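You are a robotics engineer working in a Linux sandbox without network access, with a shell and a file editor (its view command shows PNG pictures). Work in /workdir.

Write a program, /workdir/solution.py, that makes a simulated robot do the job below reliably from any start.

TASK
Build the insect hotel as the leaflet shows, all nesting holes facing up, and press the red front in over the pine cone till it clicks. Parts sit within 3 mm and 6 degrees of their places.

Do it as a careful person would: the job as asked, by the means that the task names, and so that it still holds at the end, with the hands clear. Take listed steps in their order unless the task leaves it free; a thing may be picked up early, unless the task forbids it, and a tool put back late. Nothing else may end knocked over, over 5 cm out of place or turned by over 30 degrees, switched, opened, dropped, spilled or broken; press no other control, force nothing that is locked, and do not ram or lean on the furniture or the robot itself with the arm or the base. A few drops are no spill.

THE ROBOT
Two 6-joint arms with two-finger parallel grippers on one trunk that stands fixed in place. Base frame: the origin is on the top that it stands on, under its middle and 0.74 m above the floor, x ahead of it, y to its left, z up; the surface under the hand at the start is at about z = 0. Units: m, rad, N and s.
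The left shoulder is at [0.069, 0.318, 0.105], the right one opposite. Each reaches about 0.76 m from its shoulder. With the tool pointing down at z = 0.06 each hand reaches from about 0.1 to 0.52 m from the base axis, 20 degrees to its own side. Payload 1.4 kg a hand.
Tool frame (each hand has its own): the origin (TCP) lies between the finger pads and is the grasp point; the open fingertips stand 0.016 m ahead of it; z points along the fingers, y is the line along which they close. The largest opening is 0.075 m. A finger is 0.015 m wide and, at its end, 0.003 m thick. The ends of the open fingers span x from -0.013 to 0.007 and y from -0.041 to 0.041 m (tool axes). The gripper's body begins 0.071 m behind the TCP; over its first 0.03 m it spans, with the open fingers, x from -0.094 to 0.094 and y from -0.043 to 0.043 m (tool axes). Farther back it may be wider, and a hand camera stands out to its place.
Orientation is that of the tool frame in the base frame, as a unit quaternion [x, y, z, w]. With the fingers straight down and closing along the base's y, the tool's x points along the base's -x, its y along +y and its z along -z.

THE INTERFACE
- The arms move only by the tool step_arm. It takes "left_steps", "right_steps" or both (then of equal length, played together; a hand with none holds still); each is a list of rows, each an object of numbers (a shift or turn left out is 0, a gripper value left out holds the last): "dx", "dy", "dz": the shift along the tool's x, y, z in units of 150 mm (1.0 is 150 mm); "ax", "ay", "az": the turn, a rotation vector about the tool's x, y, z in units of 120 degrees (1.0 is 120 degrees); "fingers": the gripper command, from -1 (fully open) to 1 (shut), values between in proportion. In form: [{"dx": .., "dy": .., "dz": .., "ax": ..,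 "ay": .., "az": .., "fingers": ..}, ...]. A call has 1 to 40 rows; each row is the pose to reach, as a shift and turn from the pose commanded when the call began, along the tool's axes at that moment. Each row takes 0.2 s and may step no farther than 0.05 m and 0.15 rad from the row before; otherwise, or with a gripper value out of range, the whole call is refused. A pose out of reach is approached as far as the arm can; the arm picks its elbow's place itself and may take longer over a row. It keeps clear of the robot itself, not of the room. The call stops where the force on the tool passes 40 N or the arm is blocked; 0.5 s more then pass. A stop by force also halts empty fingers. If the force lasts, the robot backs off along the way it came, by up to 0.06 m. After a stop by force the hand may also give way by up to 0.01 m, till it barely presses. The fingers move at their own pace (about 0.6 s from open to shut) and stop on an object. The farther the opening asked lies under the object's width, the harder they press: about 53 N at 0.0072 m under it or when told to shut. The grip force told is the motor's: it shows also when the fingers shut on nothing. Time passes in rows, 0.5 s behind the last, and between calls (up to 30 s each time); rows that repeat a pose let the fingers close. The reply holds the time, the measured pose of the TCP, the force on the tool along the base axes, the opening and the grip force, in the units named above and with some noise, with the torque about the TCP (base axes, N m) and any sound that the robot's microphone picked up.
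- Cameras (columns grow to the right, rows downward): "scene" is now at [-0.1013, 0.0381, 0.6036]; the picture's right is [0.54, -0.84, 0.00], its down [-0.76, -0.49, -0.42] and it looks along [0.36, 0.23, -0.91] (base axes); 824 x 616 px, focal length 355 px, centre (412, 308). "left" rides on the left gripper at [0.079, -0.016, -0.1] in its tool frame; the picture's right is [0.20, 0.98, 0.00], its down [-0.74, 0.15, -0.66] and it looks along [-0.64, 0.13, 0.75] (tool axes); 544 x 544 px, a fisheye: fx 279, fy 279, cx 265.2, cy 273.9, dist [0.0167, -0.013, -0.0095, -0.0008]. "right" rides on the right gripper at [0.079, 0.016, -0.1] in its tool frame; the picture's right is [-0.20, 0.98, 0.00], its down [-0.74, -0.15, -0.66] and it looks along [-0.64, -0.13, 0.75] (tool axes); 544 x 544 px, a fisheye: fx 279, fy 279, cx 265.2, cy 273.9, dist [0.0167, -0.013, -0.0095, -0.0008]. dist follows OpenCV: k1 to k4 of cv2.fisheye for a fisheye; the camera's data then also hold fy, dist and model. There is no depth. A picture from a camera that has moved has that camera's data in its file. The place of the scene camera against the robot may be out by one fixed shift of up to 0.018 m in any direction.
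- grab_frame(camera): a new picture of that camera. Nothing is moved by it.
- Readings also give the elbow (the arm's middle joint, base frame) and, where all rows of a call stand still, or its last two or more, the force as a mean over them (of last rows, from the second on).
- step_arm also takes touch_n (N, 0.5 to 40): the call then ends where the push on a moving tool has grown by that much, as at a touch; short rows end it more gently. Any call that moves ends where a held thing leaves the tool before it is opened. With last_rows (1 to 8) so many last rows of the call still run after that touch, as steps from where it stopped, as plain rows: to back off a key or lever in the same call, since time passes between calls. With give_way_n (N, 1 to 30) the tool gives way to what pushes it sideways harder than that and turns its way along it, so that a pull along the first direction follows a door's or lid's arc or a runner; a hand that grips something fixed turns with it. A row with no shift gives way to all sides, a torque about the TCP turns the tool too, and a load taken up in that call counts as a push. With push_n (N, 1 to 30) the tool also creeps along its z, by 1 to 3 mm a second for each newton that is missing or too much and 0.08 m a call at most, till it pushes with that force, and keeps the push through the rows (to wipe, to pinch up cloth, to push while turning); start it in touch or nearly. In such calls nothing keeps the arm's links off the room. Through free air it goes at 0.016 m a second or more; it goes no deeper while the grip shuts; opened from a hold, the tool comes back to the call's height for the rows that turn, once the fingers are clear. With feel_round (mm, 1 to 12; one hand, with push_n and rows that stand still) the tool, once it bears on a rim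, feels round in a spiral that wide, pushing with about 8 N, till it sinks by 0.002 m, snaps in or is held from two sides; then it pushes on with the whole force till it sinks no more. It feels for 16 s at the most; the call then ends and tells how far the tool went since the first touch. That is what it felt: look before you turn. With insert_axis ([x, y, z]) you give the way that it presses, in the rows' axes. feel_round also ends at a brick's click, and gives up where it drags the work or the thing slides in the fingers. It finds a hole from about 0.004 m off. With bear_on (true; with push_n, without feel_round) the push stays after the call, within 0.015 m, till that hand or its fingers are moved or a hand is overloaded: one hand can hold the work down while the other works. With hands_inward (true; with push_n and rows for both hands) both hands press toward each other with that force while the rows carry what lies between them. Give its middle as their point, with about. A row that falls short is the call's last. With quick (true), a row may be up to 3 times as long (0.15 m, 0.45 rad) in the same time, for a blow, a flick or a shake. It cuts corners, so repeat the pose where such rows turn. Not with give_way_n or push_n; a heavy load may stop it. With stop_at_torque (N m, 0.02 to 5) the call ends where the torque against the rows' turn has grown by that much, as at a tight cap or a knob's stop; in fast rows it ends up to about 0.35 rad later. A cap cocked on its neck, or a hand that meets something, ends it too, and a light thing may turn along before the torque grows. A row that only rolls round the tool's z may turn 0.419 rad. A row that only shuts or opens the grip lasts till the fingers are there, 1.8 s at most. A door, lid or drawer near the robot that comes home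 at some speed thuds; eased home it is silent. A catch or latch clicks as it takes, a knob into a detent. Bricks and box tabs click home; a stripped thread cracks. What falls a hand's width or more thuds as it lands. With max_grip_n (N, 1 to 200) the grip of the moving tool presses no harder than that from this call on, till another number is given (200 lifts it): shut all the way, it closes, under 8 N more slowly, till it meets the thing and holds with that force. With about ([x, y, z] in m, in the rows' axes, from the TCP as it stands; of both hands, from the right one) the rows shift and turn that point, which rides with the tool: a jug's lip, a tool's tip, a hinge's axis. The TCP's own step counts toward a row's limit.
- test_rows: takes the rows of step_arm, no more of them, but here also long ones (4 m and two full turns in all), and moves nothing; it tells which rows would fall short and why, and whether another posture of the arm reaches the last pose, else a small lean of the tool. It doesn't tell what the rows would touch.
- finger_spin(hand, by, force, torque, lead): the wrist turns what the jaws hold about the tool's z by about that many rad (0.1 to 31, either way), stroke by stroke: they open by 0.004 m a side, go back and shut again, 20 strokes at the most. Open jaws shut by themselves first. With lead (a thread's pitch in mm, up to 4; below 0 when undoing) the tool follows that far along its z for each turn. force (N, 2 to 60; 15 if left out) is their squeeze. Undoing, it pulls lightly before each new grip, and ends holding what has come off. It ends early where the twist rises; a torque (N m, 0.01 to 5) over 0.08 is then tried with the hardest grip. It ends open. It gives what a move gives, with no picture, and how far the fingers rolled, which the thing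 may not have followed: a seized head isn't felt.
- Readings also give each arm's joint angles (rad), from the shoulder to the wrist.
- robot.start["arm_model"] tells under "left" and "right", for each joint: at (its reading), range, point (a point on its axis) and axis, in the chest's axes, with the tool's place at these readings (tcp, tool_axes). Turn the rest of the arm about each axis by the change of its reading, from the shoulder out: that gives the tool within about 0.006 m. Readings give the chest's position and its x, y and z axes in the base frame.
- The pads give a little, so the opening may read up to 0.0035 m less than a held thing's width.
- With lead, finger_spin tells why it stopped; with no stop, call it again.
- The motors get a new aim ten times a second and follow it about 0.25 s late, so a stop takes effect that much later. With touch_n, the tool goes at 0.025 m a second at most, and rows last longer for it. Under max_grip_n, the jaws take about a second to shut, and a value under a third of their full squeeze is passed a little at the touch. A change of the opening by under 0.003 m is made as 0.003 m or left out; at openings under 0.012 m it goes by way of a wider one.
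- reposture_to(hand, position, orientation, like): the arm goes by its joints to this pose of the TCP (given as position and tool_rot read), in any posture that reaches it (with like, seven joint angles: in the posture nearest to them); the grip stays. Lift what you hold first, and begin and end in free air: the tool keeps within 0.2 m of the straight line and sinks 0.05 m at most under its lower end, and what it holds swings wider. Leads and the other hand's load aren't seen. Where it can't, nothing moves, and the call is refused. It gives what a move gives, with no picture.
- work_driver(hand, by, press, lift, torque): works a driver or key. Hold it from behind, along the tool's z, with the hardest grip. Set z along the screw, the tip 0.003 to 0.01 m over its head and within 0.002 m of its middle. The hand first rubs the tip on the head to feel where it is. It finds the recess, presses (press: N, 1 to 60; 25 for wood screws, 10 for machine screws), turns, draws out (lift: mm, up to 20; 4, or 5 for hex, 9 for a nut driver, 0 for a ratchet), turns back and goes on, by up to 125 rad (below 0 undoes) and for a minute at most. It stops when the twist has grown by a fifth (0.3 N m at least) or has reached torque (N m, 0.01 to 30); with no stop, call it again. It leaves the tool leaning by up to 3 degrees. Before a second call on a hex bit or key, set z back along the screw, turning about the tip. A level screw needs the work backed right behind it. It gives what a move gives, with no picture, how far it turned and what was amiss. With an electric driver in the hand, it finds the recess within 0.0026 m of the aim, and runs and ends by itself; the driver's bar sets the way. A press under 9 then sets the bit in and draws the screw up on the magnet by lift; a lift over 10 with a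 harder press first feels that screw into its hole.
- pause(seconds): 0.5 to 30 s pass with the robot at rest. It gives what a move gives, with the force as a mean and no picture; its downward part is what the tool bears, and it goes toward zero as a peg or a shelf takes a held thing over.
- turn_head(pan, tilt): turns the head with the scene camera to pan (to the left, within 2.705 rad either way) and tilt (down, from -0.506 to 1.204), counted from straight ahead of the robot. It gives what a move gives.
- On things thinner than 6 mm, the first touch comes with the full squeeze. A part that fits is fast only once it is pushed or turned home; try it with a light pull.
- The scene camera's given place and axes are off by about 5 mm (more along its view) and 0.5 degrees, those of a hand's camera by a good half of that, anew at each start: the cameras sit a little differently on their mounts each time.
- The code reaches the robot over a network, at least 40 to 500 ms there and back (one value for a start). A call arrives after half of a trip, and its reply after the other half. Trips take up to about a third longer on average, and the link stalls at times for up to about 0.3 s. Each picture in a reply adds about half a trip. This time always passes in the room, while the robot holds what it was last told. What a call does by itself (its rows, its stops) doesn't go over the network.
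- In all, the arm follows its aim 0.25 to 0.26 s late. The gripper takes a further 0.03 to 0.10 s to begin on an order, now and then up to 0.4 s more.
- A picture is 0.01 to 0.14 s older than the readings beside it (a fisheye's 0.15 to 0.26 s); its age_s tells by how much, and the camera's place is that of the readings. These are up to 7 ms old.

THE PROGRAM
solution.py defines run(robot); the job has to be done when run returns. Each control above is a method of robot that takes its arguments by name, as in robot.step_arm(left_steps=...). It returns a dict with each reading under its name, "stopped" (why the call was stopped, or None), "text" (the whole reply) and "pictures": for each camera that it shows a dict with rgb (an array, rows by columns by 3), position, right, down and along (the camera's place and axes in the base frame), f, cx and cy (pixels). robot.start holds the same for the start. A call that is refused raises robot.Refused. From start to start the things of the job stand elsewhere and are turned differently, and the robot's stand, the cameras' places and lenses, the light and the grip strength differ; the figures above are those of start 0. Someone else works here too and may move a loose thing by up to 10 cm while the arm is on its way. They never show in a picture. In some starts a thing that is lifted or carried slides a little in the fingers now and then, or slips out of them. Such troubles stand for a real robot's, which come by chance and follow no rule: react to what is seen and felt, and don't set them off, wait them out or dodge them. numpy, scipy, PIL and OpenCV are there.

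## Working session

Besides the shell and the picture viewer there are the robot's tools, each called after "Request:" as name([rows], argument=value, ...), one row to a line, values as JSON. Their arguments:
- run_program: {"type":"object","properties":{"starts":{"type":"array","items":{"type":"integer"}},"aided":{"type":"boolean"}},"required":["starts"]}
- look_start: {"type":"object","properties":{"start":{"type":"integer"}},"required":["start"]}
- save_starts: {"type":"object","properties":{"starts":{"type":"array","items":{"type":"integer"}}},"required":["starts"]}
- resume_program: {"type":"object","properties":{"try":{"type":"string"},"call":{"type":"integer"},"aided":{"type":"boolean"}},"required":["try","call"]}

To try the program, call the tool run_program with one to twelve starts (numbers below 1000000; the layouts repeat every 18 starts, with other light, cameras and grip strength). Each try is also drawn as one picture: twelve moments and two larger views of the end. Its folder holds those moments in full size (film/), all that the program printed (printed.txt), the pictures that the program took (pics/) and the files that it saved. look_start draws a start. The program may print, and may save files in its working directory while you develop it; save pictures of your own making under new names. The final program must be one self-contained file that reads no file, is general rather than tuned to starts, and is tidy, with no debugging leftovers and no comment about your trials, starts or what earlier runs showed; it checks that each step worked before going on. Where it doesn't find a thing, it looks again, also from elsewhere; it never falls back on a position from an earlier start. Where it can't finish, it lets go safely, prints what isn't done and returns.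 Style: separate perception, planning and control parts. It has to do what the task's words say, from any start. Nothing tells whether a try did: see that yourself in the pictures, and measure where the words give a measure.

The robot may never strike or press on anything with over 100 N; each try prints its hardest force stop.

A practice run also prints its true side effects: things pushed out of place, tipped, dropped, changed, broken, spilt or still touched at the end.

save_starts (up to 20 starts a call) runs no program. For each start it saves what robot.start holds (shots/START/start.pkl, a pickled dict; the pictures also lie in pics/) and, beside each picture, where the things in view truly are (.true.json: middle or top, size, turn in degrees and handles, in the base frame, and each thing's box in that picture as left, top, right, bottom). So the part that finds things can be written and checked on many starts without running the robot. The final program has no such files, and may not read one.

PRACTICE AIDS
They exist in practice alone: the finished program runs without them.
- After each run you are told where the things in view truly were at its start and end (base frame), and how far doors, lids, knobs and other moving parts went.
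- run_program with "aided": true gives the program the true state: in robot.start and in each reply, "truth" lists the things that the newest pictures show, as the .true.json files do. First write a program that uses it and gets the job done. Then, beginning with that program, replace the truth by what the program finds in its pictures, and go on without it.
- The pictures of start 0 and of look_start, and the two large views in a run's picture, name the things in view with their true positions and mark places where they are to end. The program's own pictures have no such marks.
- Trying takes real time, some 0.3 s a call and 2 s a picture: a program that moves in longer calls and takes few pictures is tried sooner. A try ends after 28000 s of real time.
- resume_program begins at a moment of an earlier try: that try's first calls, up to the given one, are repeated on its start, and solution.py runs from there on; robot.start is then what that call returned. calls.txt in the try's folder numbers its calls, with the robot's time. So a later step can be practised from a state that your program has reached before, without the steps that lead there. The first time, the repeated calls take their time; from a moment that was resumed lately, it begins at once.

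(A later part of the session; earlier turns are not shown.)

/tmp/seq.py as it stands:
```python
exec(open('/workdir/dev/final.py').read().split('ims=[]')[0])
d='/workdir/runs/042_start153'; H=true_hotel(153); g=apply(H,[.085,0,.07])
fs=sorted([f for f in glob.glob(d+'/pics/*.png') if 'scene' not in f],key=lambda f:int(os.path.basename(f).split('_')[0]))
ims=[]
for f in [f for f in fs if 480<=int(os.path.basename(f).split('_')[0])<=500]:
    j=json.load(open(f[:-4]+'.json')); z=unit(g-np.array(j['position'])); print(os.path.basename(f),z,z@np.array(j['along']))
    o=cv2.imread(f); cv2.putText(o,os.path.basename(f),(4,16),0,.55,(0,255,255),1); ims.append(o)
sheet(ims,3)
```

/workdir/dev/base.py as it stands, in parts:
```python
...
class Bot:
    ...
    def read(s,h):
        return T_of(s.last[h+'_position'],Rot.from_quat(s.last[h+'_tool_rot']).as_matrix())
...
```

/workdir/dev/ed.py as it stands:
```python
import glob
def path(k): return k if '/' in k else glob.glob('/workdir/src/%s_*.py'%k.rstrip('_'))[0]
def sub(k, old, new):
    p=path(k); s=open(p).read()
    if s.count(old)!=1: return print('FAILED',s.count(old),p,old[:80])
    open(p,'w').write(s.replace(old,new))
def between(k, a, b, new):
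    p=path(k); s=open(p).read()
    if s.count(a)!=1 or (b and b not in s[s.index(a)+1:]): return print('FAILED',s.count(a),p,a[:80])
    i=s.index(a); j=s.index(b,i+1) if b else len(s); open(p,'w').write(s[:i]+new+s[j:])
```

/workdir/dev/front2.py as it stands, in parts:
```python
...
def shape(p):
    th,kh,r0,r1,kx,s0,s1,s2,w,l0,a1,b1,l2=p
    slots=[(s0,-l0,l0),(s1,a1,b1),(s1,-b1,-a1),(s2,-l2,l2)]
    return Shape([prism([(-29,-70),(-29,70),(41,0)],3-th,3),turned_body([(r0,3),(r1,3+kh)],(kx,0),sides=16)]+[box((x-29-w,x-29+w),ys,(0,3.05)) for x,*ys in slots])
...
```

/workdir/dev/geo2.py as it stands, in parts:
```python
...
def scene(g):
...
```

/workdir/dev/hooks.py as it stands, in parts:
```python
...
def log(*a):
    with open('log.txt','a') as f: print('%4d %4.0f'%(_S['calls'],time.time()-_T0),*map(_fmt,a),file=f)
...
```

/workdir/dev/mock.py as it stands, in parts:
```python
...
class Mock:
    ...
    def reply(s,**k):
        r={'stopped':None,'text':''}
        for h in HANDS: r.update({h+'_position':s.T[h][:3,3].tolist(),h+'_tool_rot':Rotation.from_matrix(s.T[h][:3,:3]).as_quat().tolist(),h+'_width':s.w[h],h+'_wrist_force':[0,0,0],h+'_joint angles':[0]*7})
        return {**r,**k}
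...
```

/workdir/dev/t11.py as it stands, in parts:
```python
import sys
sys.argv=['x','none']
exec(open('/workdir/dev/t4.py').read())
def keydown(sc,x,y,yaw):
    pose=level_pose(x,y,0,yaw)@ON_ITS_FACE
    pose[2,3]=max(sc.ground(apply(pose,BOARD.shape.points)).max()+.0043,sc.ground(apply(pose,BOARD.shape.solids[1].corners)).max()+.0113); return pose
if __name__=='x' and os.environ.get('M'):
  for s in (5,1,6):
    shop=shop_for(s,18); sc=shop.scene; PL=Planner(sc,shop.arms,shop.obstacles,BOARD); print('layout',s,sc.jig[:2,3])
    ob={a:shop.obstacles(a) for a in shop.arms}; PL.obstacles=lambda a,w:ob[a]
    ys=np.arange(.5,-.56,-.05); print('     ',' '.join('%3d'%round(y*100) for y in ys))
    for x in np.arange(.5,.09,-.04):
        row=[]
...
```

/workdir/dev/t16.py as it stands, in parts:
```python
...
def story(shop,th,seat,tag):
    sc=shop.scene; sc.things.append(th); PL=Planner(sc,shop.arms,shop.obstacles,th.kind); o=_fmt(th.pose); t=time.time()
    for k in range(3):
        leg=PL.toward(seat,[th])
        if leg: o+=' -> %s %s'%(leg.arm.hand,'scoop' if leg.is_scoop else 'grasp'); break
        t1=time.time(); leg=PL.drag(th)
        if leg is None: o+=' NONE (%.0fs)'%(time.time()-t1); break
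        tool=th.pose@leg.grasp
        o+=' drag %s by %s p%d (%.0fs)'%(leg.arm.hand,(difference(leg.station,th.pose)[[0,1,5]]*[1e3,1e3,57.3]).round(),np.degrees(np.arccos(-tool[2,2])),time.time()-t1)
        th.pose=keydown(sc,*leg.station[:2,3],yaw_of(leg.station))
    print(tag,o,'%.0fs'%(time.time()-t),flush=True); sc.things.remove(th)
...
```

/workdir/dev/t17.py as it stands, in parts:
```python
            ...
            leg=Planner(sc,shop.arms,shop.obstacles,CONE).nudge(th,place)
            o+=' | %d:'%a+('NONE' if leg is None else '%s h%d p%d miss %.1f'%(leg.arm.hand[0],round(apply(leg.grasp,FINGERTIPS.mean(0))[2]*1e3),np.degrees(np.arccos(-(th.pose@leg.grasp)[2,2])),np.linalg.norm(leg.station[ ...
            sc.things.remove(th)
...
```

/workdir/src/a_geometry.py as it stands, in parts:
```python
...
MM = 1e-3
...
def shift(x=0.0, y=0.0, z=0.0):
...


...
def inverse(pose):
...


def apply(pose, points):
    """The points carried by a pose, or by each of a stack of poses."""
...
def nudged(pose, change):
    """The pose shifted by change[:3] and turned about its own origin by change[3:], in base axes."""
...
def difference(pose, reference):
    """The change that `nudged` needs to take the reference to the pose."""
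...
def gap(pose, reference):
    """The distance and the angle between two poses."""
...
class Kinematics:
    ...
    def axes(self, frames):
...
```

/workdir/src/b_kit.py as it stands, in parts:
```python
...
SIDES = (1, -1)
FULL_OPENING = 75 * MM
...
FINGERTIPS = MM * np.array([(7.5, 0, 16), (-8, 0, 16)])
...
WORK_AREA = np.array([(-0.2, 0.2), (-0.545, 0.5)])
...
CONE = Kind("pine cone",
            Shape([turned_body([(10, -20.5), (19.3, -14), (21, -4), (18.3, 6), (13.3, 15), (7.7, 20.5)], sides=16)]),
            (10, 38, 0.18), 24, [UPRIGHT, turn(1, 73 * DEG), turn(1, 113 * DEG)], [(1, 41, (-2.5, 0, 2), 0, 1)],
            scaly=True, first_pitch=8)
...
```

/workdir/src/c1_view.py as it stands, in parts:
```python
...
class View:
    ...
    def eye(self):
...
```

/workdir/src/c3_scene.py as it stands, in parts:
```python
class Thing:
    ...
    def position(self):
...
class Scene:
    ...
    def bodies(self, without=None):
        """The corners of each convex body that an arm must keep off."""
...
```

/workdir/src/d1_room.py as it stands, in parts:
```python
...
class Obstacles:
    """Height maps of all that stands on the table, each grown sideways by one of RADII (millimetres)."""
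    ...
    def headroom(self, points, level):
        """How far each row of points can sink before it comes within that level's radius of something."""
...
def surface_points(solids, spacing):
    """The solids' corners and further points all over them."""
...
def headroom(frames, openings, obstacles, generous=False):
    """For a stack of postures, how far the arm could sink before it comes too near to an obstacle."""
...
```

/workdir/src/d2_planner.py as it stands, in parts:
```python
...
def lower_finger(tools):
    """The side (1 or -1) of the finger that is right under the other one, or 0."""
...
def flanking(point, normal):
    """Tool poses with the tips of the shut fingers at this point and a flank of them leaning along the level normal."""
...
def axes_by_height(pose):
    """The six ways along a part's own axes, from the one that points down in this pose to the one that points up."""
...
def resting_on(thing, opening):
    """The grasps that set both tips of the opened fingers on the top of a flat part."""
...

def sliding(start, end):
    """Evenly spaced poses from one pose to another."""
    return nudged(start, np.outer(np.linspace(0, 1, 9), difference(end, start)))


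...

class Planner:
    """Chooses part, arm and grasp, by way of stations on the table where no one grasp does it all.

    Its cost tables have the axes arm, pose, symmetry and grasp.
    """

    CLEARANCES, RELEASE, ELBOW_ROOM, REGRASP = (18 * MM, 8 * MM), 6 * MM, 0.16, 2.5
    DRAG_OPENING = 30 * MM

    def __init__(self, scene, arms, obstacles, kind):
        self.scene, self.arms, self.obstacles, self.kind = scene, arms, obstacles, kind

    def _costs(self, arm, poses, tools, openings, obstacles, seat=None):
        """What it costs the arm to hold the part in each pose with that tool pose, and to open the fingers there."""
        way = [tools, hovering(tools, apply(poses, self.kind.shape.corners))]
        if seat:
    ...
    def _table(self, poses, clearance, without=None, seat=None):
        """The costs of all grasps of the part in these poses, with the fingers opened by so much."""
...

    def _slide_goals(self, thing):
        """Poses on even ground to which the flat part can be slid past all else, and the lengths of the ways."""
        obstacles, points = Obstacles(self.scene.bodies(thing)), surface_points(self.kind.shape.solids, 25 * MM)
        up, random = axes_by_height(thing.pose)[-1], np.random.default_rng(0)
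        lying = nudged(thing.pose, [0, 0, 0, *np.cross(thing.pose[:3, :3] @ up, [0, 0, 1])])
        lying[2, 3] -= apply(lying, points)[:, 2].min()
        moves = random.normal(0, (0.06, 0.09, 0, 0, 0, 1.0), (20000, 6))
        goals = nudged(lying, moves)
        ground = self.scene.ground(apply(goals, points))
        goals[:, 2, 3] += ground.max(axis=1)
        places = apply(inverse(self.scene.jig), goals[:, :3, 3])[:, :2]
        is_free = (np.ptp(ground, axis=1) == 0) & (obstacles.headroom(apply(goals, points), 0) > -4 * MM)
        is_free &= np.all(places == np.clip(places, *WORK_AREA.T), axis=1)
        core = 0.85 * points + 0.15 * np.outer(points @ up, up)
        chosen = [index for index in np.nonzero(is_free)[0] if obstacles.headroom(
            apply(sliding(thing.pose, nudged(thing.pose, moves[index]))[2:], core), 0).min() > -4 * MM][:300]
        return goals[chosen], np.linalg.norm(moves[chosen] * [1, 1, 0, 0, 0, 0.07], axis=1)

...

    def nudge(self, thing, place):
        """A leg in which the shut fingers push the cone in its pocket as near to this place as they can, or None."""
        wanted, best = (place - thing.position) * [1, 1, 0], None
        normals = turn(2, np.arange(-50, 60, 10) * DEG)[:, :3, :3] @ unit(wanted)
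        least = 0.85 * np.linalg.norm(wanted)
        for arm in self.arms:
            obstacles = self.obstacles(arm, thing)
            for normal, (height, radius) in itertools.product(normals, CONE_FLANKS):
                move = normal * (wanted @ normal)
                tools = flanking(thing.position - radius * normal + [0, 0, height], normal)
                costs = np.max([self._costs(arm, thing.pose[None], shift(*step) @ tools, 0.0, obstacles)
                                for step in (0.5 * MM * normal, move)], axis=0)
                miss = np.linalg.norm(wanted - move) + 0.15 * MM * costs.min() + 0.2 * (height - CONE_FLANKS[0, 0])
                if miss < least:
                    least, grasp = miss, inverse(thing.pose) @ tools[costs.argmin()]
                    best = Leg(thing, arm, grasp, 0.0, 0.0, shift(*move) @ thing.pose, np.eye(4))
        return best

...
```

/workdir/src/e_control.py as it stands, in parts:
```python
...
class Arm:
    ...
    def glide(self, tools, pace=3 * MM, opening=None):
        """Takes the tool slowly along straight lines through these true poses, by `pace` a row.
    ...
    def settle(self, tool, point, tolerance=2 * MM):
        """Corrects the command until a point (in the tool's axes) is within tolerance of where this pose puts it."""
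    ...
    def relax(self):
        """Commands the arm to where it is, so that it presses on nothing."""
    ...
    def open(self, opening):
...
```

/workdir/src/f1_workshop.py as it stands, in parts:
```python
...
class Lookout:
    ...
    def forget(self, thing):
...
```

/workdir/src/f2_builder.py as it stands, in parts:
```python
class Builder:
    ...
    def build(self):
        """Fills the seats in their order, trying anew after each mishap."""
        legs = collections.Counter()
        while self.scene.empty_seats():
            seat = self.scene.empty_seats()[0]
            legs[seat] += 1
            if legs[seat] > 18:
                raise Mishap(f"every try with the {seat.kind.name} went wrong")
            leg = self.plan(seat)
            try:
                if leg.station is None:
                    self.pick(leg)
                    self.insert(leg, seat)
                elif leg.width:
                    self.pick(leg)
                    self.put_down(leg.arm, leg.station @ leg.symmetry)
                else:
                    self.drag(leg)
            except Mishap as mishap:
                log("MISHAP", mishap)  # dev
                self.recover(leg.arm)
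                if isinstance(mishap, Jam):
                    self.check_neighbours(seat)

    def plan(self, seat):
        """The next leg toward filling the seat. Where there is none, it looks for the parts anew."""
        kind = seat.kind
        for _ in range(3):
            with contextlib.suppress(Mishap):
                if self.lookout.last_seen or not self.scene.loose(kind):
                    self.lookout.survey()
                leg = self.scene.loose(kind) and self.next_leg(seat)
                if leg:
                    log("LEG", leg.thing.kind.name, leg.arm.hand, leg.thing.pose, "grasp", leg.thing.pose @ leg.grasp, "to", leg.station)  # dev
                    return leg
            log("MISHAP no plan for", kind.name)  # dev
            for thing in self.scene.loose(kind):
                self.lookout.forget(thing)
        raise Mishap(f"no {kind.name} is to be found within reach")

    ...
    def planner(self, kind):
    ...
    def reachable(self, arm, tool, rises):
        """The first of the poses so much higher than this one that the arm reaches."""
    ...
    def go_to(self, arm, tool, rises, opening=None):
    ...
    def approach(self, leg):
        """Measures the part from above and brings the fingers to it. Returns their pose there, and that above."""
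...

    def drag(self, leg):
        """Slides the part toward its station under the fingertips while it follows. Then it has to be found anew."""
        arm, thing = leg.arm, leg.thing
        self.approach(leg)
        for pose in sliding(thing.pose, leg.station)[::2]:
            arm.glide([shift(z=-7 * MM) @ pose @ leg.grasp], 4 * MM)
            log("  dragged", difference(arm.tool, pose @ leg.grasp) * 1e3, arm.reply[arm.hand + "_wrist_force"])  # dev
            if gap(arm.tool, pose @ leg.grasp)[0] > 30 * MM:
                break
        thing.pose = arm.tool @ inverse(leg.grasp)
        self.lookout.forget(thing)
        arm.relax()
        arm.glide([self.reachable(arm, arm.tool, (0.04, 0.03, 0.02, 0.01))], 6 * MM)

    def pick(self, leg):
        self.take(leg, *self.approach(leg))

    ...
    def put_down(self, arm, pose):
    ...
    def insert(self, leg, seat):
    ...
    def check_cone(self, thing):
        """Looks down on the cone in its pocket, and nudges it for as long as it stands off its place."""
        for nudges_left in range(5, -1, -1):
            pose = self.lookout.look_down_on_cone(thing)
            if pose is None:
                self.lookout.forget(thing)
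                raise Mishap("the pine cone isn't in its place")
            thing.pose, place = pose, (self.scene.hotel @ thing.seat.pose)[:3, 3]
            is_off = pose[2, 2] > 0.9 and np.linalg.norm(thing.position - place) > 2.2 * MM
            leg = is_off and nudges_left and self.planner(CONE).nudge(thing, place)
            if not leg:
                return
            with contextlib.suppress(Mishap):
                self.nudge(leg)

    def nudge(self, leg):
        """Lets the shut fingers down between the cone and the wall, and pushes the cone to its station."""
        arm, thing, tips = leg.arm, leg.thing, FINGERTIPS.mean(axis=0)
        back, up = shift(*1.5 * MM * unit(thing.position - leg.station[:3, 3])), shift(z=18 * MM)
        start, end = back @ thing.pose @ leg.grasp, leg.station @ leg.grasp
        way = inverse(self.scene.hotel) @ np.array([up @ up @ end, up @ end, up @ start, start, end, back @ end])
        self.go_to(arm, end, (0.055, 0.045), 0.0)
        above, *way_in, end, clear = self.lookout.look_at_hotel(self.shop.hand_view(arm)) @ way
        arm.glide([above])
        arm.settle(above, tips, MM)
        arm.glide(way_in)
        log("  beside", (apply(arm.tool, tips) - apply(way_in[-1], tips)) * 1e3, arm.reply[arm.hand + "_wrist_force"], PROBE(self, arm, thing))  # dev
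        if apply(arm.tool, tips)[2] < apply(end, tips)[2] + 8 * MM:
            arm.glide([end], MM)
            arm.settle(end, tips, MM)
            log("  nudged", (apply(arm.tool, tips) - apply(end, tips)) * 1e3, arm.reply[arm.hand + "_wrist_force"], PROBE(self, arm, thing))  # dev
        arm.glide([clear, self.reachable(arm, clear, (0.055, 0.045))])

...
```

```bash
cd /workdir; for s in 301 303 305 307 309; do echo "== $s"; grep -a "TOPPLED\|DRAG\|dragged\|FORCED\|MISHAP\|!\|thing roof\|LEG\|GIVEN\|SEATED" runs/044_start$s/log.txt | awk '/TOPPLED/{f=1} f' | sed -E 's/^ *([0-9]+) +[0-9]+ /\1 /; s/ grasp <[^>]*>//; s/lean[-0-9.,]*//g' | cut -c1-230; done
```

```text
== 301
92 TOPPLED <98.8 109.9 39.5 yaw120.0 >
103   thing roof board <408.1 -68.8 49.3 yaw0.4 > True
103   thing roof board <123.6 124.7 11.2 yaw120.3  LYING> False
103 LEG roof board right <408.1 -68.8 49.3 yaw0.4 > to <294.4 21.2 51.5 yaw90.0 >
117 FORCED drag True
123   dragged [-0.60 -0.49 -0.78 -0.36 0.02 -2.54] [0.5, 0.2, 9.0]
124   dragged [0.7 -0.9 -0.1 -3.3 -0.8 5.2] [0.9, 0.6, 6.1]
125   dragged [2.2 -0.5 0.2 -3.6 -9.2 -3.2] [1.2, 1.3, 5.9]
126   dragged [4.5 -0.1 0.2 0.4 -20.5 -0.3] [0.9, 1.5, 6.7]
127   dragged [6.8 -2.2 0.6 -2.9 -30.2 1.8] [1.6, 1.3, 8.0]
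130 DRAG from <123.6 124.7 11.2 yaw120.3  LYING> to <99.6 116.5 11.3 yaw56.8  LYING> believed <107.0 114.2 11.8 yaw56.9  LYING> 
139   thing roof board <408.1 -68.8 49.3 yaw0.4 > True
139   thing roof board <121.5 121.0 11.6 yaw-65.0  LYING> False
139 LEG roof board right <408.1 -68.8 49.3 yaw0.4 > to <294.4 21.2 51.5 yaw90.0 >
152 FORCED drag True
158   dragged [-0.31 0.59 -0.25 2.71 1.91 1.72] [0.0, -0.7, 10.0]
159   dragged [2.3 -1.5 0.1 -10.4 -16.0 -3.5] [0.1, -0.7, 4.8]
160   dragged [5.6 -4.4 0.1 -22.8 -27.7 -4.7] [1.3, -0.4, 6.9]
161   dragged [10.5 -7.9 0.6 -33.6 -47.0 -3.1] [1.8, -0.9, 6.5]
162   dragged [15.5 -10.1 1.0 -45.8 -65.5 2.7] [1.7, -1.0, 6.1]
165 DRAG from <121.5 121.0 11.6 yaw-65.0  LYING> to <110.6 128.8 11.3 yaw-6.4  LYING> believed <127.5 117.8 12.0 yaw-6.2  LYING> 
174   thing roof board <408.1 -68.8 49.3 yaw0.4 > True
174   thing roof board <121.1 120.8 11.9 yaw115.0  LYING> False
174 LEG roof board right <408.1 -68.8 49.3 yaw0.4 > to <294.4 21.2 51.5 yaw90.0 >
189 LEG roof board left <294.4 21.2 51.5 yaw90.0 > to None
209 SEATED roof board 0.803 [0.9 0.6 0.1 8.3 -5.0 -0.6]  68
== 303
90 TOPPLED <84.9 -95.4 39.5 yaw60.0 >
100   thing roof board <391.9 -323.9 50.7 yaw0.3 > False
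100   thing roof board <97.1 -102.2 38.2 yaw60.8 > False
115 LEG roof board right <97.0 -102.2 38.3 yaw60.7 > to <266.3 -274.0 51.5 yaw120.0 >
115 LEG roof board right <97.0 -102.2 38.3 yaw60.7 > to <266.3 -274.0 51.5 yaw120.0 >
130 LEG roof board right <266.3 -274.0 51.5 yaw120.0 > to None
148 SEATED roof board 0.712 [0.47 -0.77 1.74 2.80 -2.79 -0.25]  50
== 305
73 TOPPLED <97.4 -133.3 39.5 yaw150.0 >
84   thing roof board <385.5 -351.0 49.0 yaw-0.6 > True
84   thing roof board <113.0 -105.6 10.4 yaw146.9  LYING> False
84 LEG roof board right <385.5 -351.0 49.0 yaw-0.6 > to <276.5 -269.5 51.5 yaw-90.0 >
97 FORCED drag False
97 LEG roof board right <385.5 -351.0 49.0 yaw-0.6 > to <276.5 -269.5 51.5 yaw-90.0 >
109 FORCED drag False
109 LEG roof board right <385.5 -351.0 49.0 yaw-0.6 > to <276.5 -269.5 51.5 yaw-90.0 >
124 LEG roof board right <276.5 -269.5 51.5 yaw-90.0 > to None
142 SEATED roof board 0.738 [0.2 0.1 1.4 9.4 -4.1 5.4]  52
== 307
84 TOPPLED <147.5 45.5 39.5 yaw60.0 >
94   thing roof board <408.5 -58.3 50.6 yaw0.1 > True
94   thing roof board <162.9 33.9 21.2 yaw50.6 > False
107 LEG roof board right <162.9 33.9 21.2 yaw50.6 > to <373.7 -193.4 39.5 yaw0.0 >
119 FORCED drag False
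131 LEG roof board right <162.9 33.9 21.2 yaw50.6 > to <373.7 -193.4 39.5 yaw0.0 >
143 FORCED drag False
155 LEG roof board right <162.9 33.9 21.2 yaw50.6 > to <373.7 -193.4 39.5 yaw0.0 >
179 LEG roof board right <375.9 -192.5 38.5 yaw0.6 > to <312.5 46.3 51.5 yaw60.0 >
194 LEG roof board left <312.5 46.3 51.5 yaw60.0 > to None
236 MISHAP the roof board doesn't go in
244 LEG roof board left <312.5 46.3 51.5 yaw60.0 > to None
247 MISHAP a part isn't where it was
257   thing roof board <408.5 -58.3 50.6 yaw0.1 > True
257   thing roof board <309.8 46.8 50.7 yaw60.1 > True
257 LEG roof board left <309.8 46.8 50.7 yaw60.1 > to None
277 SEATED roof board 0.782 [1.0 -0.4 0.4 11.9 -3.8 1.5]  93
== 309
85 TOPPLED <95.9 129.5 39.5 yaw90.0 >
96   thing roof board <385.3 -276.5 47.7 yaw1.4 > True
96   thing roof board <120.0 125.1 11.9 yaw65.2  LYING> False
96 LEG roof board right <385.3 -276.5 47.7 yaw1.4 > to <278.3 -274.4 51.5 yaw-90.0 >
109 FORCED drag True
115   dragged [-0.3 -0.1 -0.5 0.9 4.3 -0.0] [-0.4, -0.1, 7.9]
116   dragged [1.8 16.4 -0.7 69.2 -19.5 -3.9] [0.6, 1.9, 5.9]
117   dragged [-0.7 14.8 -0.8 56.3 -5.8 -7.7] [0.8, 2.0, 6.7]
118   dragged [-1.9 14.0 -0.7 49.6 -0.3 -8.8] [1.1, 0.7, 5.6]
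119   dragged [-2.2 11.2 -1.1 41.4 7.0 -7.4] [0.0, 2.5, 5.0]
122 DRAG from <120.0 125.1 11.9 yaw65.2  LYING> to <87.3 23.7 11.3 yaw128.4  LYING> believed <85.0 35.8 10.4 yaw128.0  LYING> TRUE-believed [301.5 -315.5 45.1] tilt 0 []
133   thing roof board <385.3 -276.5 47.7 yaw1.4 > True
133   thing roof board <86.4 35.6 11.6 yaw-62.5  LYING> False
133 LEG roof board right <385.3 -276.5 47.7 yaw1.4 > to <278.2 -259.4 51.5 yaw-90.0 >
146 FORCED drag True
149 MISHAP a part isn't where it was
158   thing roof board <385.3 -276.5 47.7 yaw1.4 > True
158   thing roof board <85.4 36.5 11.3 yaw-62.8  LYING> False
158 LEG roof board right <385.3 -276.5 47.7 yaw1.4 > to <278.2 -259.4 51.5 yaw-90.0 >
174 LEG roof board right <278.2 -259.4 51.5 yaw-90.0 > to None
192 SEATED roof board 0.804 [0.5 -0.2 1.3 3.8 -0.7 0.8]  68
```

```bash
cd /workdir && cat dev/seq.py; python dev/seq.py runs/044_start301 117 133 420; ls runs/044_start301/pics | sed -n 1,200p | grep -c png
```

```text
exec(open('/workdir/dev/lib.py').read())
# seq.py RUNDIR FROM TO [size] [scene] : contact sheet of the pictures
d='/workdir/runs/'+sys.argv[1]; a,b=int(sys.argv[2]),int(sys.argv[3]); S=int(sys.argv[4]) if len(sys.argv)>4 else 240
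fs=sorted([f for f in glob.glob(d+'/pics/*.png') if a<=int(os.path.basename(f).split('_')[0])<=b and ('scene' not in f or len(sys.argv)>5)],key=lambda f:int(os.path.basename(f).split('_')[0]))
ims=[]
for f in fs:
    im=cv2.imread(f); im=im[:,104:720] if 'scene' in f else im[:440,52:492]
    o=cv2.resize(im,(S,S),interpolation=cv2.INTER_AREA); cv2.putText(o,os.path.basename(f)[:-4],(4,14),0,.5,(0,255,255),1); ims.append(o)
sheet(ims,min(len(ims),1920//S))
77Traceback (most recent call last):
  File "/workdir/dev/seq.py", line 9, in <module>
    sheet(ims,min(len(ims),1920//S))
    ~~~~~^^^^^^^^^^^^^^^^^^^^^^^^^^^
  File "<string>", line 14, in sheet
ValueError: max() iterable argument is empty
```

View /workdir/view/a.png

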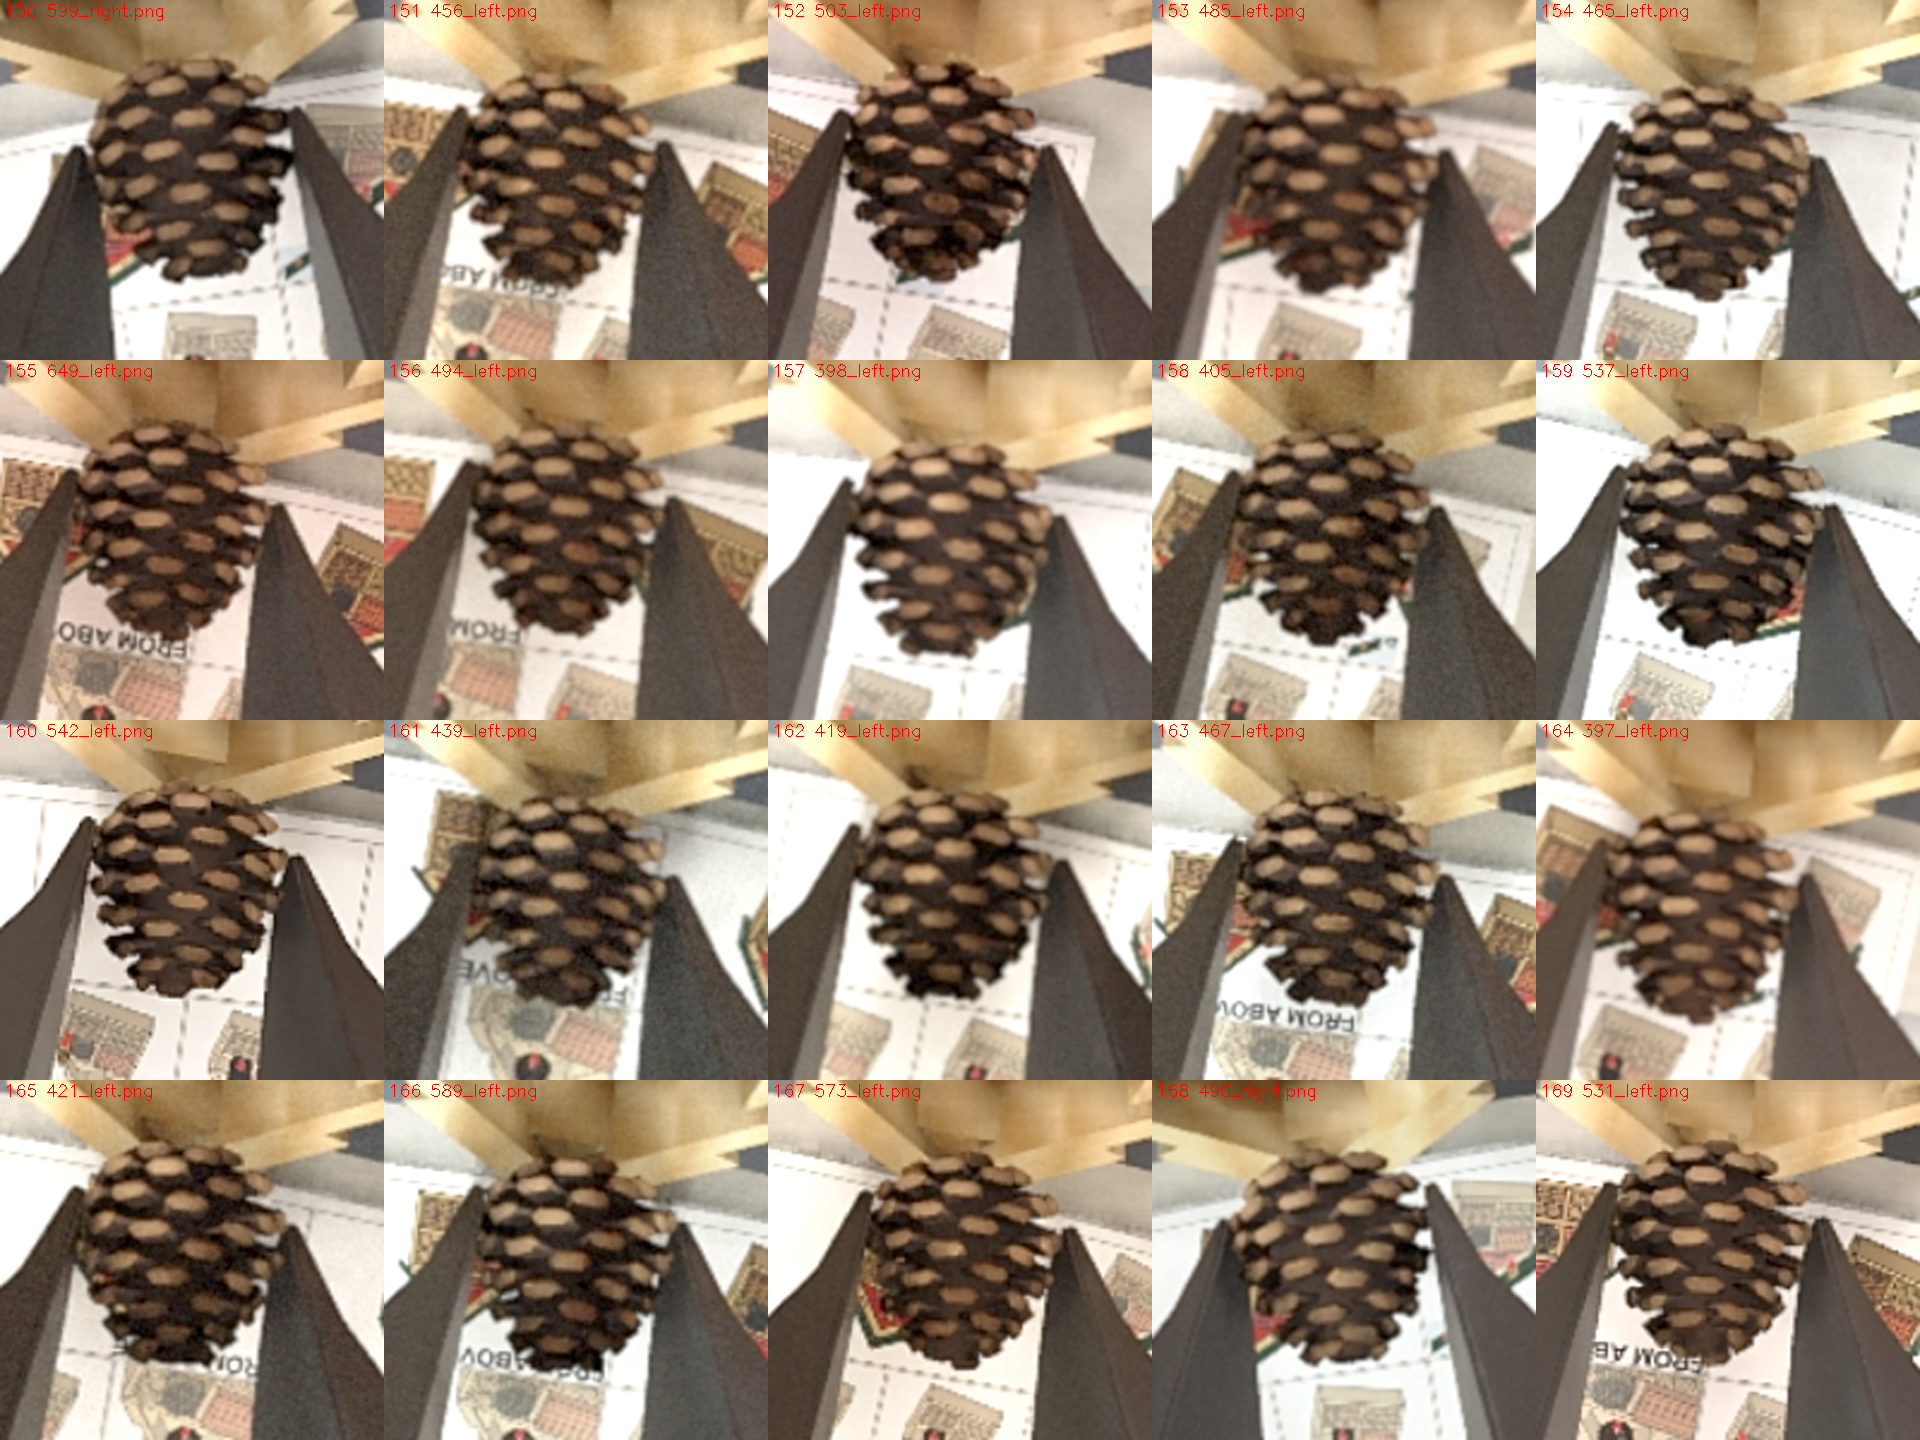

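```bash
cd /workdir && python dev/seq.py 044_start301 117 134 400
```

```text
(no output)
```

View /workdir/view/a.png

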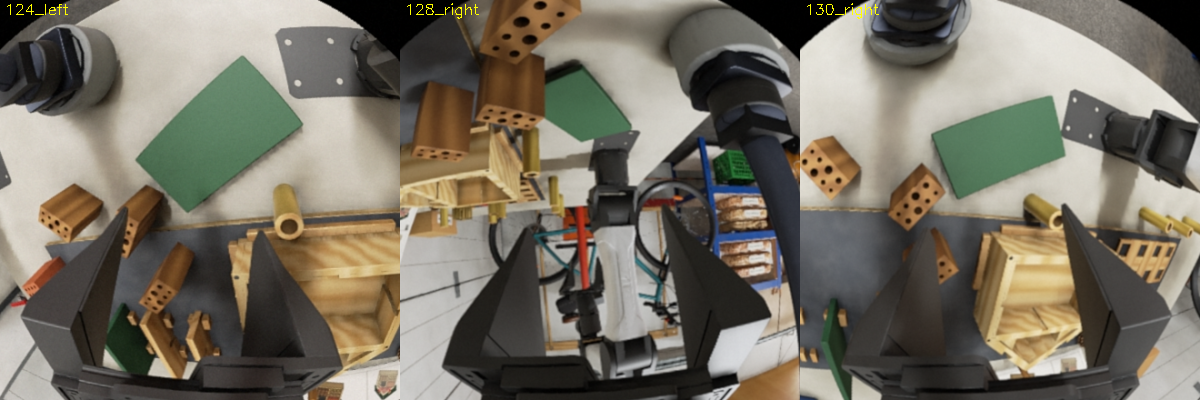

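```bash
cd /workdir; grep -n "def nudged" -A14 src/a_geometry.py; grep -n "def difference" -A8 src/a_geometry.py; grep -n "def apply" -A5 src/a_geometry.py
```

```text
72:def nudged(pose, change):
73-    """The pose shifted by change[:3] and turned about its own origin by change[3:], in base axes."""
74-    change = np.asarray(change, float)
75-    result = pose + np.zeros((*change.shape[:-1], 4, 4))
76-    result[..., :3, :3] = Rotation.from_rotvec(change[..., 3:]).as_matrix() @ pose[..., :3, :3]
77-    result[..., :3, 3] += change[..., :3]
78-    return result
79-
80-
81-def difference(pose, reference):
82-    """The change that `nudged` needs to take the reference to the pose."""
83-    rotation = Rotation.from_matrix(pose[..., :3, :3] @ np.swapaxes(reference[..., :3, :3], -1, -2))
84-    return np.concatenate([pose[..., :3, 3] - reference[..., :3, 3], rotation.as_rotvec()], axis=-1)
85-
86-
81:def difference(pose, reference):
82-    """The change that `nudged` needs to take the reference to the pose."""
83-    rotation = Rotation.from_matrix(pose[..., :3, :3] @ np.swapaxes(reference[..., :3, :3], -1, -2))
84-    return np.concatenate([pose[..., :3, 3] - reference[..., :3, 3], rotation.as_rotvec()], axis=-1)
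85-
86-
87-def gap(pose, reference):
88-    """The distance and the angle between two poses."""
89-    change = difference(pose, reference)
62:def apply(pose, points):
63-    """The points carried by a pose, or by each of a stack of poses."""
64-    origin = pose[:3, 3] if pose.ndim == 2 else pose[..., None, :3, 3]
65-    return np.asarray(points) @ np.swapaxes(pose[..., :3, :3], -1, -2) + origin
66-
67-
```

```bash
cd /workdir && cat > /tmp/e.py <<'E'
exec(open('/workdir/dev/ed.py').read())
between('d2','def sliding(start, end):','class Planner:','''def sliding(start, moves, bulges):
    """For each move (a shift and a turn) a row of poses from the start on, which bulges sideways by so much."""
    shares = np.linspace(0, 1, 13)[:, None]
    changes = moves[:, None] * shares + bulges[:, None] * np.sin(np.pi * shares)
    return nudged(start, changes.reshape(-1, 6)).reshape(-1, len(shares), 4, 4)


class Leg:
    """One carry: the arm takes the thing with `grasp` (the tool in the thing's axes), opened to `opening`.

    It brings it to the pose `station` on the table, or else into its seat; either turned by `symmetry`.
    """

    def __init__(self, thing, arm, grasp, width, opening, station, symmetry):
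        self.thing, self.arm, self.grasp, self.width = thing, arm, grasp, width
        self.is_scoop = lower_finger(thing.pose @ grasp) != 0
        self.opening = FULL_OPENING if self.is_scoop else opening
        self.station, self.symmetry = station, symmetry


class Slide:
    """A leg in which the fingers only touch the thing. They move it through the poses `way`, in its present axes."""

    is_scoop = False

    def __init__(self, thing, arm, grasp, opening, poses):
        self.thing, self.arm, self.grasp, self.opening = thing, arm, grasp, opening
        self.way = inverse(thing.pose) @ poses


''')
sub('d2','DRAG_OPENING = 30 * MM','DRAG_OPENING = 54 * MM')
between('d2','    def _slide_goals(self, thing):','    def nudge(','''    def _slide_ways(self, thing):
        """Rows of poses through which the flat part can be slid onto even ground, and their lengths."""
        obstacles, points = Obstacles(self.scene.bodies(thing)), surface_points(self.kind.shape.solids, 12 * MM)
        up, random = axes_by_height(thing.pose)[-1], np.random.default_rng(int(thing.position[2] * 1e9) % 1000)
        lying = nudged(thing.pose, [0, 0, 0, *np.cross(thing.pose[:3, :3] @ up, [0, 0, 1])])
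        lying[2, 3] -= apply(lying, points)[:, 2].min()
        moves = np.clip(random.normal(0, (0.06, 0.09, 0, 0, 0, 1.0), (12000, 6)), -2, 2)
        places = apply(inverse(self.scene.jig), thing.position + moves[:, :3])[:, :2]
        moves = moves[np.all(places == np.clip(places, *WORK_AREA.T), axis=1)]
        goals = nudged(lying, moves)
        ground = self.scene.ground(apply(goals, points[::3]))
        goals[:, 2, 3] += ground.max(axis=1)
        free = np.nonzero((np.ptp(ground, axis=1) == 0) & (obstacles.headroom(apply(goals, points), 0) > -4 * MM))[0]
        free = np.resize(free, min(4 * len(free), 1500))
        goals, moves, bulges = goals[free], moves[free], random.normal(0, (0.02, 0.02, 0, 0, 0, 0), (len(free), 6))
        ways = sliding(thing.pose, moves, bulges)[:, 1:]
        free = np.nonzero(obstacles.headroom(apply(ways, points), 0).min(axis=1) > -4 * MM)[0][:300]
        lengths = np.linalg.norm(moves * [1, 1, 0, 0, 0, 0.07], axis=1) + np.linalg.norm(bulges, axis=1)
        return sliding(thing.pose, difference(goals, thing.pose)[free], bulges[free]), lengths[free]

    def drag(self, thing):
        """For a flat part that no hand can take, a slide to where one can, or None."""
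        grasps, (ways, lengths) = resting_on(thing, self.DRAG_OPENING), self._slide_ways(thing)
        if not len(grasps) or not len(ways):
            return None

        def grasping(doubt):
            return self._table(nudged(ways[:, -1], doubt), self.CLEARANCES[0], thing).min(axis=(0, 2, 3))

        likely = np.isfinite(grasping(np.zeros(6)))
        ways, lengths, best, least = ways[likely], lengths[likely], None, np.inf
        doubts = [(0.01 * x, 0.01 * y, 0, 0, 0, 0.12 * x * y) for x in SIDES for y in SIDES]
        onward = np.minimum([grasping(doubt) for doubt in doubts], 16).mean(axis=0) + 10 * lengths
        for arm in self.arms:
            obstacles = self.obstacles(arm, thing)
            for index in np.argsort(onward):
                if onward[index] > least:
                    break
                costs = np.max([self._costs(arm, pose[None], pose @ grasps, self.DRAG_OPENING, obstacles)
                                for pose in ways[index, ::3]], axis=0) + onward[index]
                if costs.min() < least:
                    best, least = Slide(thing, arm, grasps[costs.argmin()], self.DRAG_OPENING, ways[index]), costs.min()
        return best

''')
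sub('d2','"""A leg in which the shut fingers push the cone','"""A slide in which the shut fingers push the cone')
sub('d2','best = Leg(thing, arm, grasp, 0.0, 0.0, shift(*move) @ thing.pose, np.eye(4))','best = Slide(thing, arm, grasp, 0.0, np.array([shift(*step) for step in steps]) @ thing.pose)')
sub('d2','''                move = normal * (wanted @ normal)
                tools = flanking(thing.position - radius * normal + [0, 0, height], normal)
''','''                move = normal * (wanted @ normal)
                steps = -1.5 * MM * normal, move, move - 1.5 * MM * normal
                tools = flanking(thing.position - radius * normal + [0, 0, height], normal)
''')
sub('f2','''                if leg.station is None:
                    self.pick(leg)
                    self.insert(leg, seat)
                elif leg.width:
                    self.pick(leg)
                    self.put_down(leg.arm, leg.station @ leg.symmetry)
                else:
                    self.drag(leg)
''','''                if isinstance(leg, Slide):
                    self.drag(leg)
                elif leg.station is None:
                    self.pick(leg)
                    self.insert(leg, seat)
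                else:
                    self.pick(leg)
                    self.put_down(leg.arm, leg.station @ leg.symmetry)
''')
sub('f2','"to", leg.station)  # dev','"to", leg.thing.pose @ leg.way[-1] if isinstance(leg, Slide) else leg.station)  # dev')
between('f2','    def drag(self, leg):','    def pick(','''    def drag(self, slide):
        """Slides the part along under the fingertips while it follows. Then it has to be found anew."""
        arm, thing = slide.arm, slide.thing
        self.approach(slide)
        for tools in np.array_split(thing.pose @ slide.way @ slide.grasp, 4):
            arm.glide(shift(z=-7 * MM) @ tools, 4 * MM)
            log("  dragged", difference(arm.tool, tools[-1]) * 1e3, arm.reply[arm.hand + "_wrist_force"])  # dev
            if gap(arm.tool, tools[-1])[0] > 30 * MM:
                break
        else:
            arm.settle(tools[-1], FINGERTIPS.mean(axis=0), 5 * MM)
        thing.pose = arm.tool @ inverse(slide.grasp)
        self.lookout.forget(thing)
        arm.relax()
        arm.glide([self.reachable(arm, arm.tool, (0.04, 0.03, 0.02, 0.01))], 6 * MM)

''')
between('f2','            is_off = pose[2, 2] > 0.9','        self.go_to(arm, end, (0.055','''            is_off = pose[2, 2] > 0.9 and np.linalg.norm(thing.position - place) > 2 * MM
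            slide = is_off and nudges_left and self.planner(CONE).nudge(thing, place)
            if not slide:
                return
            with contextlib.suppress(Mishap):
                self.nudge(slide)

    def nudge(self, slide):
        """Lets the shut fingers down between the cone and the wall, pushes the cone, and draws them off again."""
        arm, thing, tips, up = slide.arm, slide.thing, FINGERTIPS.mean(axis=0), shift(z=18 * MM)
        start, end, clear = thing.pose @ slide.way @ slide.grasp
        way = inverse(self.scene.hotel) @ np.array([up @ up @ end, up @ end, up @ start, start, end, clear])
''')
E
python /tmp/e.py; sed -i "s/(difference(leg.station,th.pose)/(difference(th.pose@leg.way[-1],th.pose)/; s/th.pose=keydown(sc,\*leg.station\[:2,3\],yaw_of(leg.station))/g=th.pose@leg.way[-1]; th.pose=keydown(sc,*g[:2,3],yaw_of(g))/" dev/t16.py; sed -i "s/leg.station\[:3,3\]/(th.pose@leg.way[1])[:3,3]/" dev/t17.py; python dev/t17.py 0; (timeout 500 python dev/t16.py 0 5 > /tmp/a.txt 2>&1 &  timeout 500 python dev/t16.py 1 1 6 > /tmp/b.txt 2>&1; wait); cat /tmp/a.txt /tmp/b.txt
```

```text
0 2.5  | 0:l h9 p22 miss 0.0 | 45:l h3 p22 miss 0.0 | 90:l h3 p22 miss 0.0 | 135:l h3 p14 miss 0.0 | 180:l h3 p10 miss 0.0 | 225:l h3 p14 miss 0.0 | 270:l h3 p22 miss 0.0 | 315:l h3 p22 miss 0.0 0.5s
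0 4  | 0:l h9 p22 miss 0.0 | 45:l h3 p22 miss 0.0 | 90:l h9 p22 miss 0.0 | 135:l h3 p14 miss 0.0 | 180:l h3 p10 miss 0.0 | 225:l h3 p14 miss 0.0 | 270:l h9 p22 miss 0.0 | 315:l h3 p22 miss 0.0 0.5s
0 6  | 0:l h9 p22 miss 3.0 | 45:l h9 p22 miss 0.0 | 90:l h9 p22 miss 0.0 | 135:l h9 p14 miss 0.0 | 180:l h9 p14 miss 0.0 | 225:l h9 p14 miss 0.0 | 270:l h9 p22 miss 0.0 | 315:l h9 p22 miss 0.0 0.4s
17 <120.0 60.0 11.3 yaw45.0 lean45.0,-45.0 LYING> drag left by [-18.  52. -67.] p14 (1s) drag left by [-1. -3.  6.] p4 (2s) -> left scoop 23s
17 <120.0 60.0 11.3 yaw-45.0 lean-45.0,-45.0 LYING> drag right by [ -25. -171. -115.] p4 (2s) drag left by [ 2. 17.  1.] p4 (2s) -> right scoop 23s
17 <120.0 60.0 11.3 yaw135.0 lean45.0,45.0 LYING> drag right by [ -25. -171. -115.] p4 (2s) drag left by [ 2. 17.  1.] p4 (2s) -> right scoop 24s
17 <120.0 60.0 11.3 yaw-135.0 lean-45.0,45.0 LYING> -> left scoop 7s
5 <96.4 313.3 11.3 yaw-31.4 lean-31.4,-58.6 LYING> NONE (0s) 7s
5 <158.5 363.2 23.3 yaw-165.1 lean-14.9,75.1 LYING> drag left by [ 1. 93. 65.] p35 (4s) -> left scoop 18s
5 <138.5 170.6 16.3 yaw-127.0 lean-53.0,37.0 LYING> drag left by [-32. -63. 114.] p4 (2s) -> left scoop 16s
5 <122.8 332.6 11.3 yaw-76.6 lean-76.6,-13.4 LYING> NONE (1s) 8s
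5 <183.4 376.5 23.3 yaw21.1 lean21.1,-68.9 LYING> drag left by [ 24. 102. -29.] p14 (2s) -> left scoop 17s
1 <100.7 253.5 11.3 yaw-166.3 lean-13.7,76.3 LYING> NONE (1s) 8s
1 <105.4 28.6 11.3 yaw165.4 lean14.6,75.4 LYING> NONE (0s) 7s
1 <114.3 141.3 11.3 yaw-53.1 lean-53.1,-36.9 LYING> drag left by [  35. -259.  -47.] p4 (1s) drag right by [-7. -9. -6.] p4 (2s) -> left scoop 24s
1 <147.7 319.6 16.3 yaw-114.0 lean-66.0,24.0 LYING> NONE (2s) 9s
1 <164.6 -418.4 11.3 yaw-52.1 lean-52.1,-37.9 LYING> drag right by [84. 99. 15.] p4 (6s) -> right scoop 20s
6 <370.8 335.6 11.3 yaw101.5 lean78.5,11.5 LYING> drag left by [  3. -18.  14.] p4 (3s) -> left scoop 17s
6 <99.6 173.5 11.3 yaw-29.1 lean-29.1,-60.9 LYING> NONE (0s) 7s
6 <92.3 -237.5 11.3 yaw151.6 lean28.4,61.6 LYING> NONE (0s) 7s
6 <131.3 133.2 16.3 yaw137.0 lean43.0,47.0 LYING> drag left by [ 28.  18. -38.] p14 (2s) -> right scoop 15s
6 <202.2 282.8 16.3 yaw90.5 lean89.5,0.5 LYING> drag left by [-19. -19. -12.] p25 (3s) -> right scoop 16s
```

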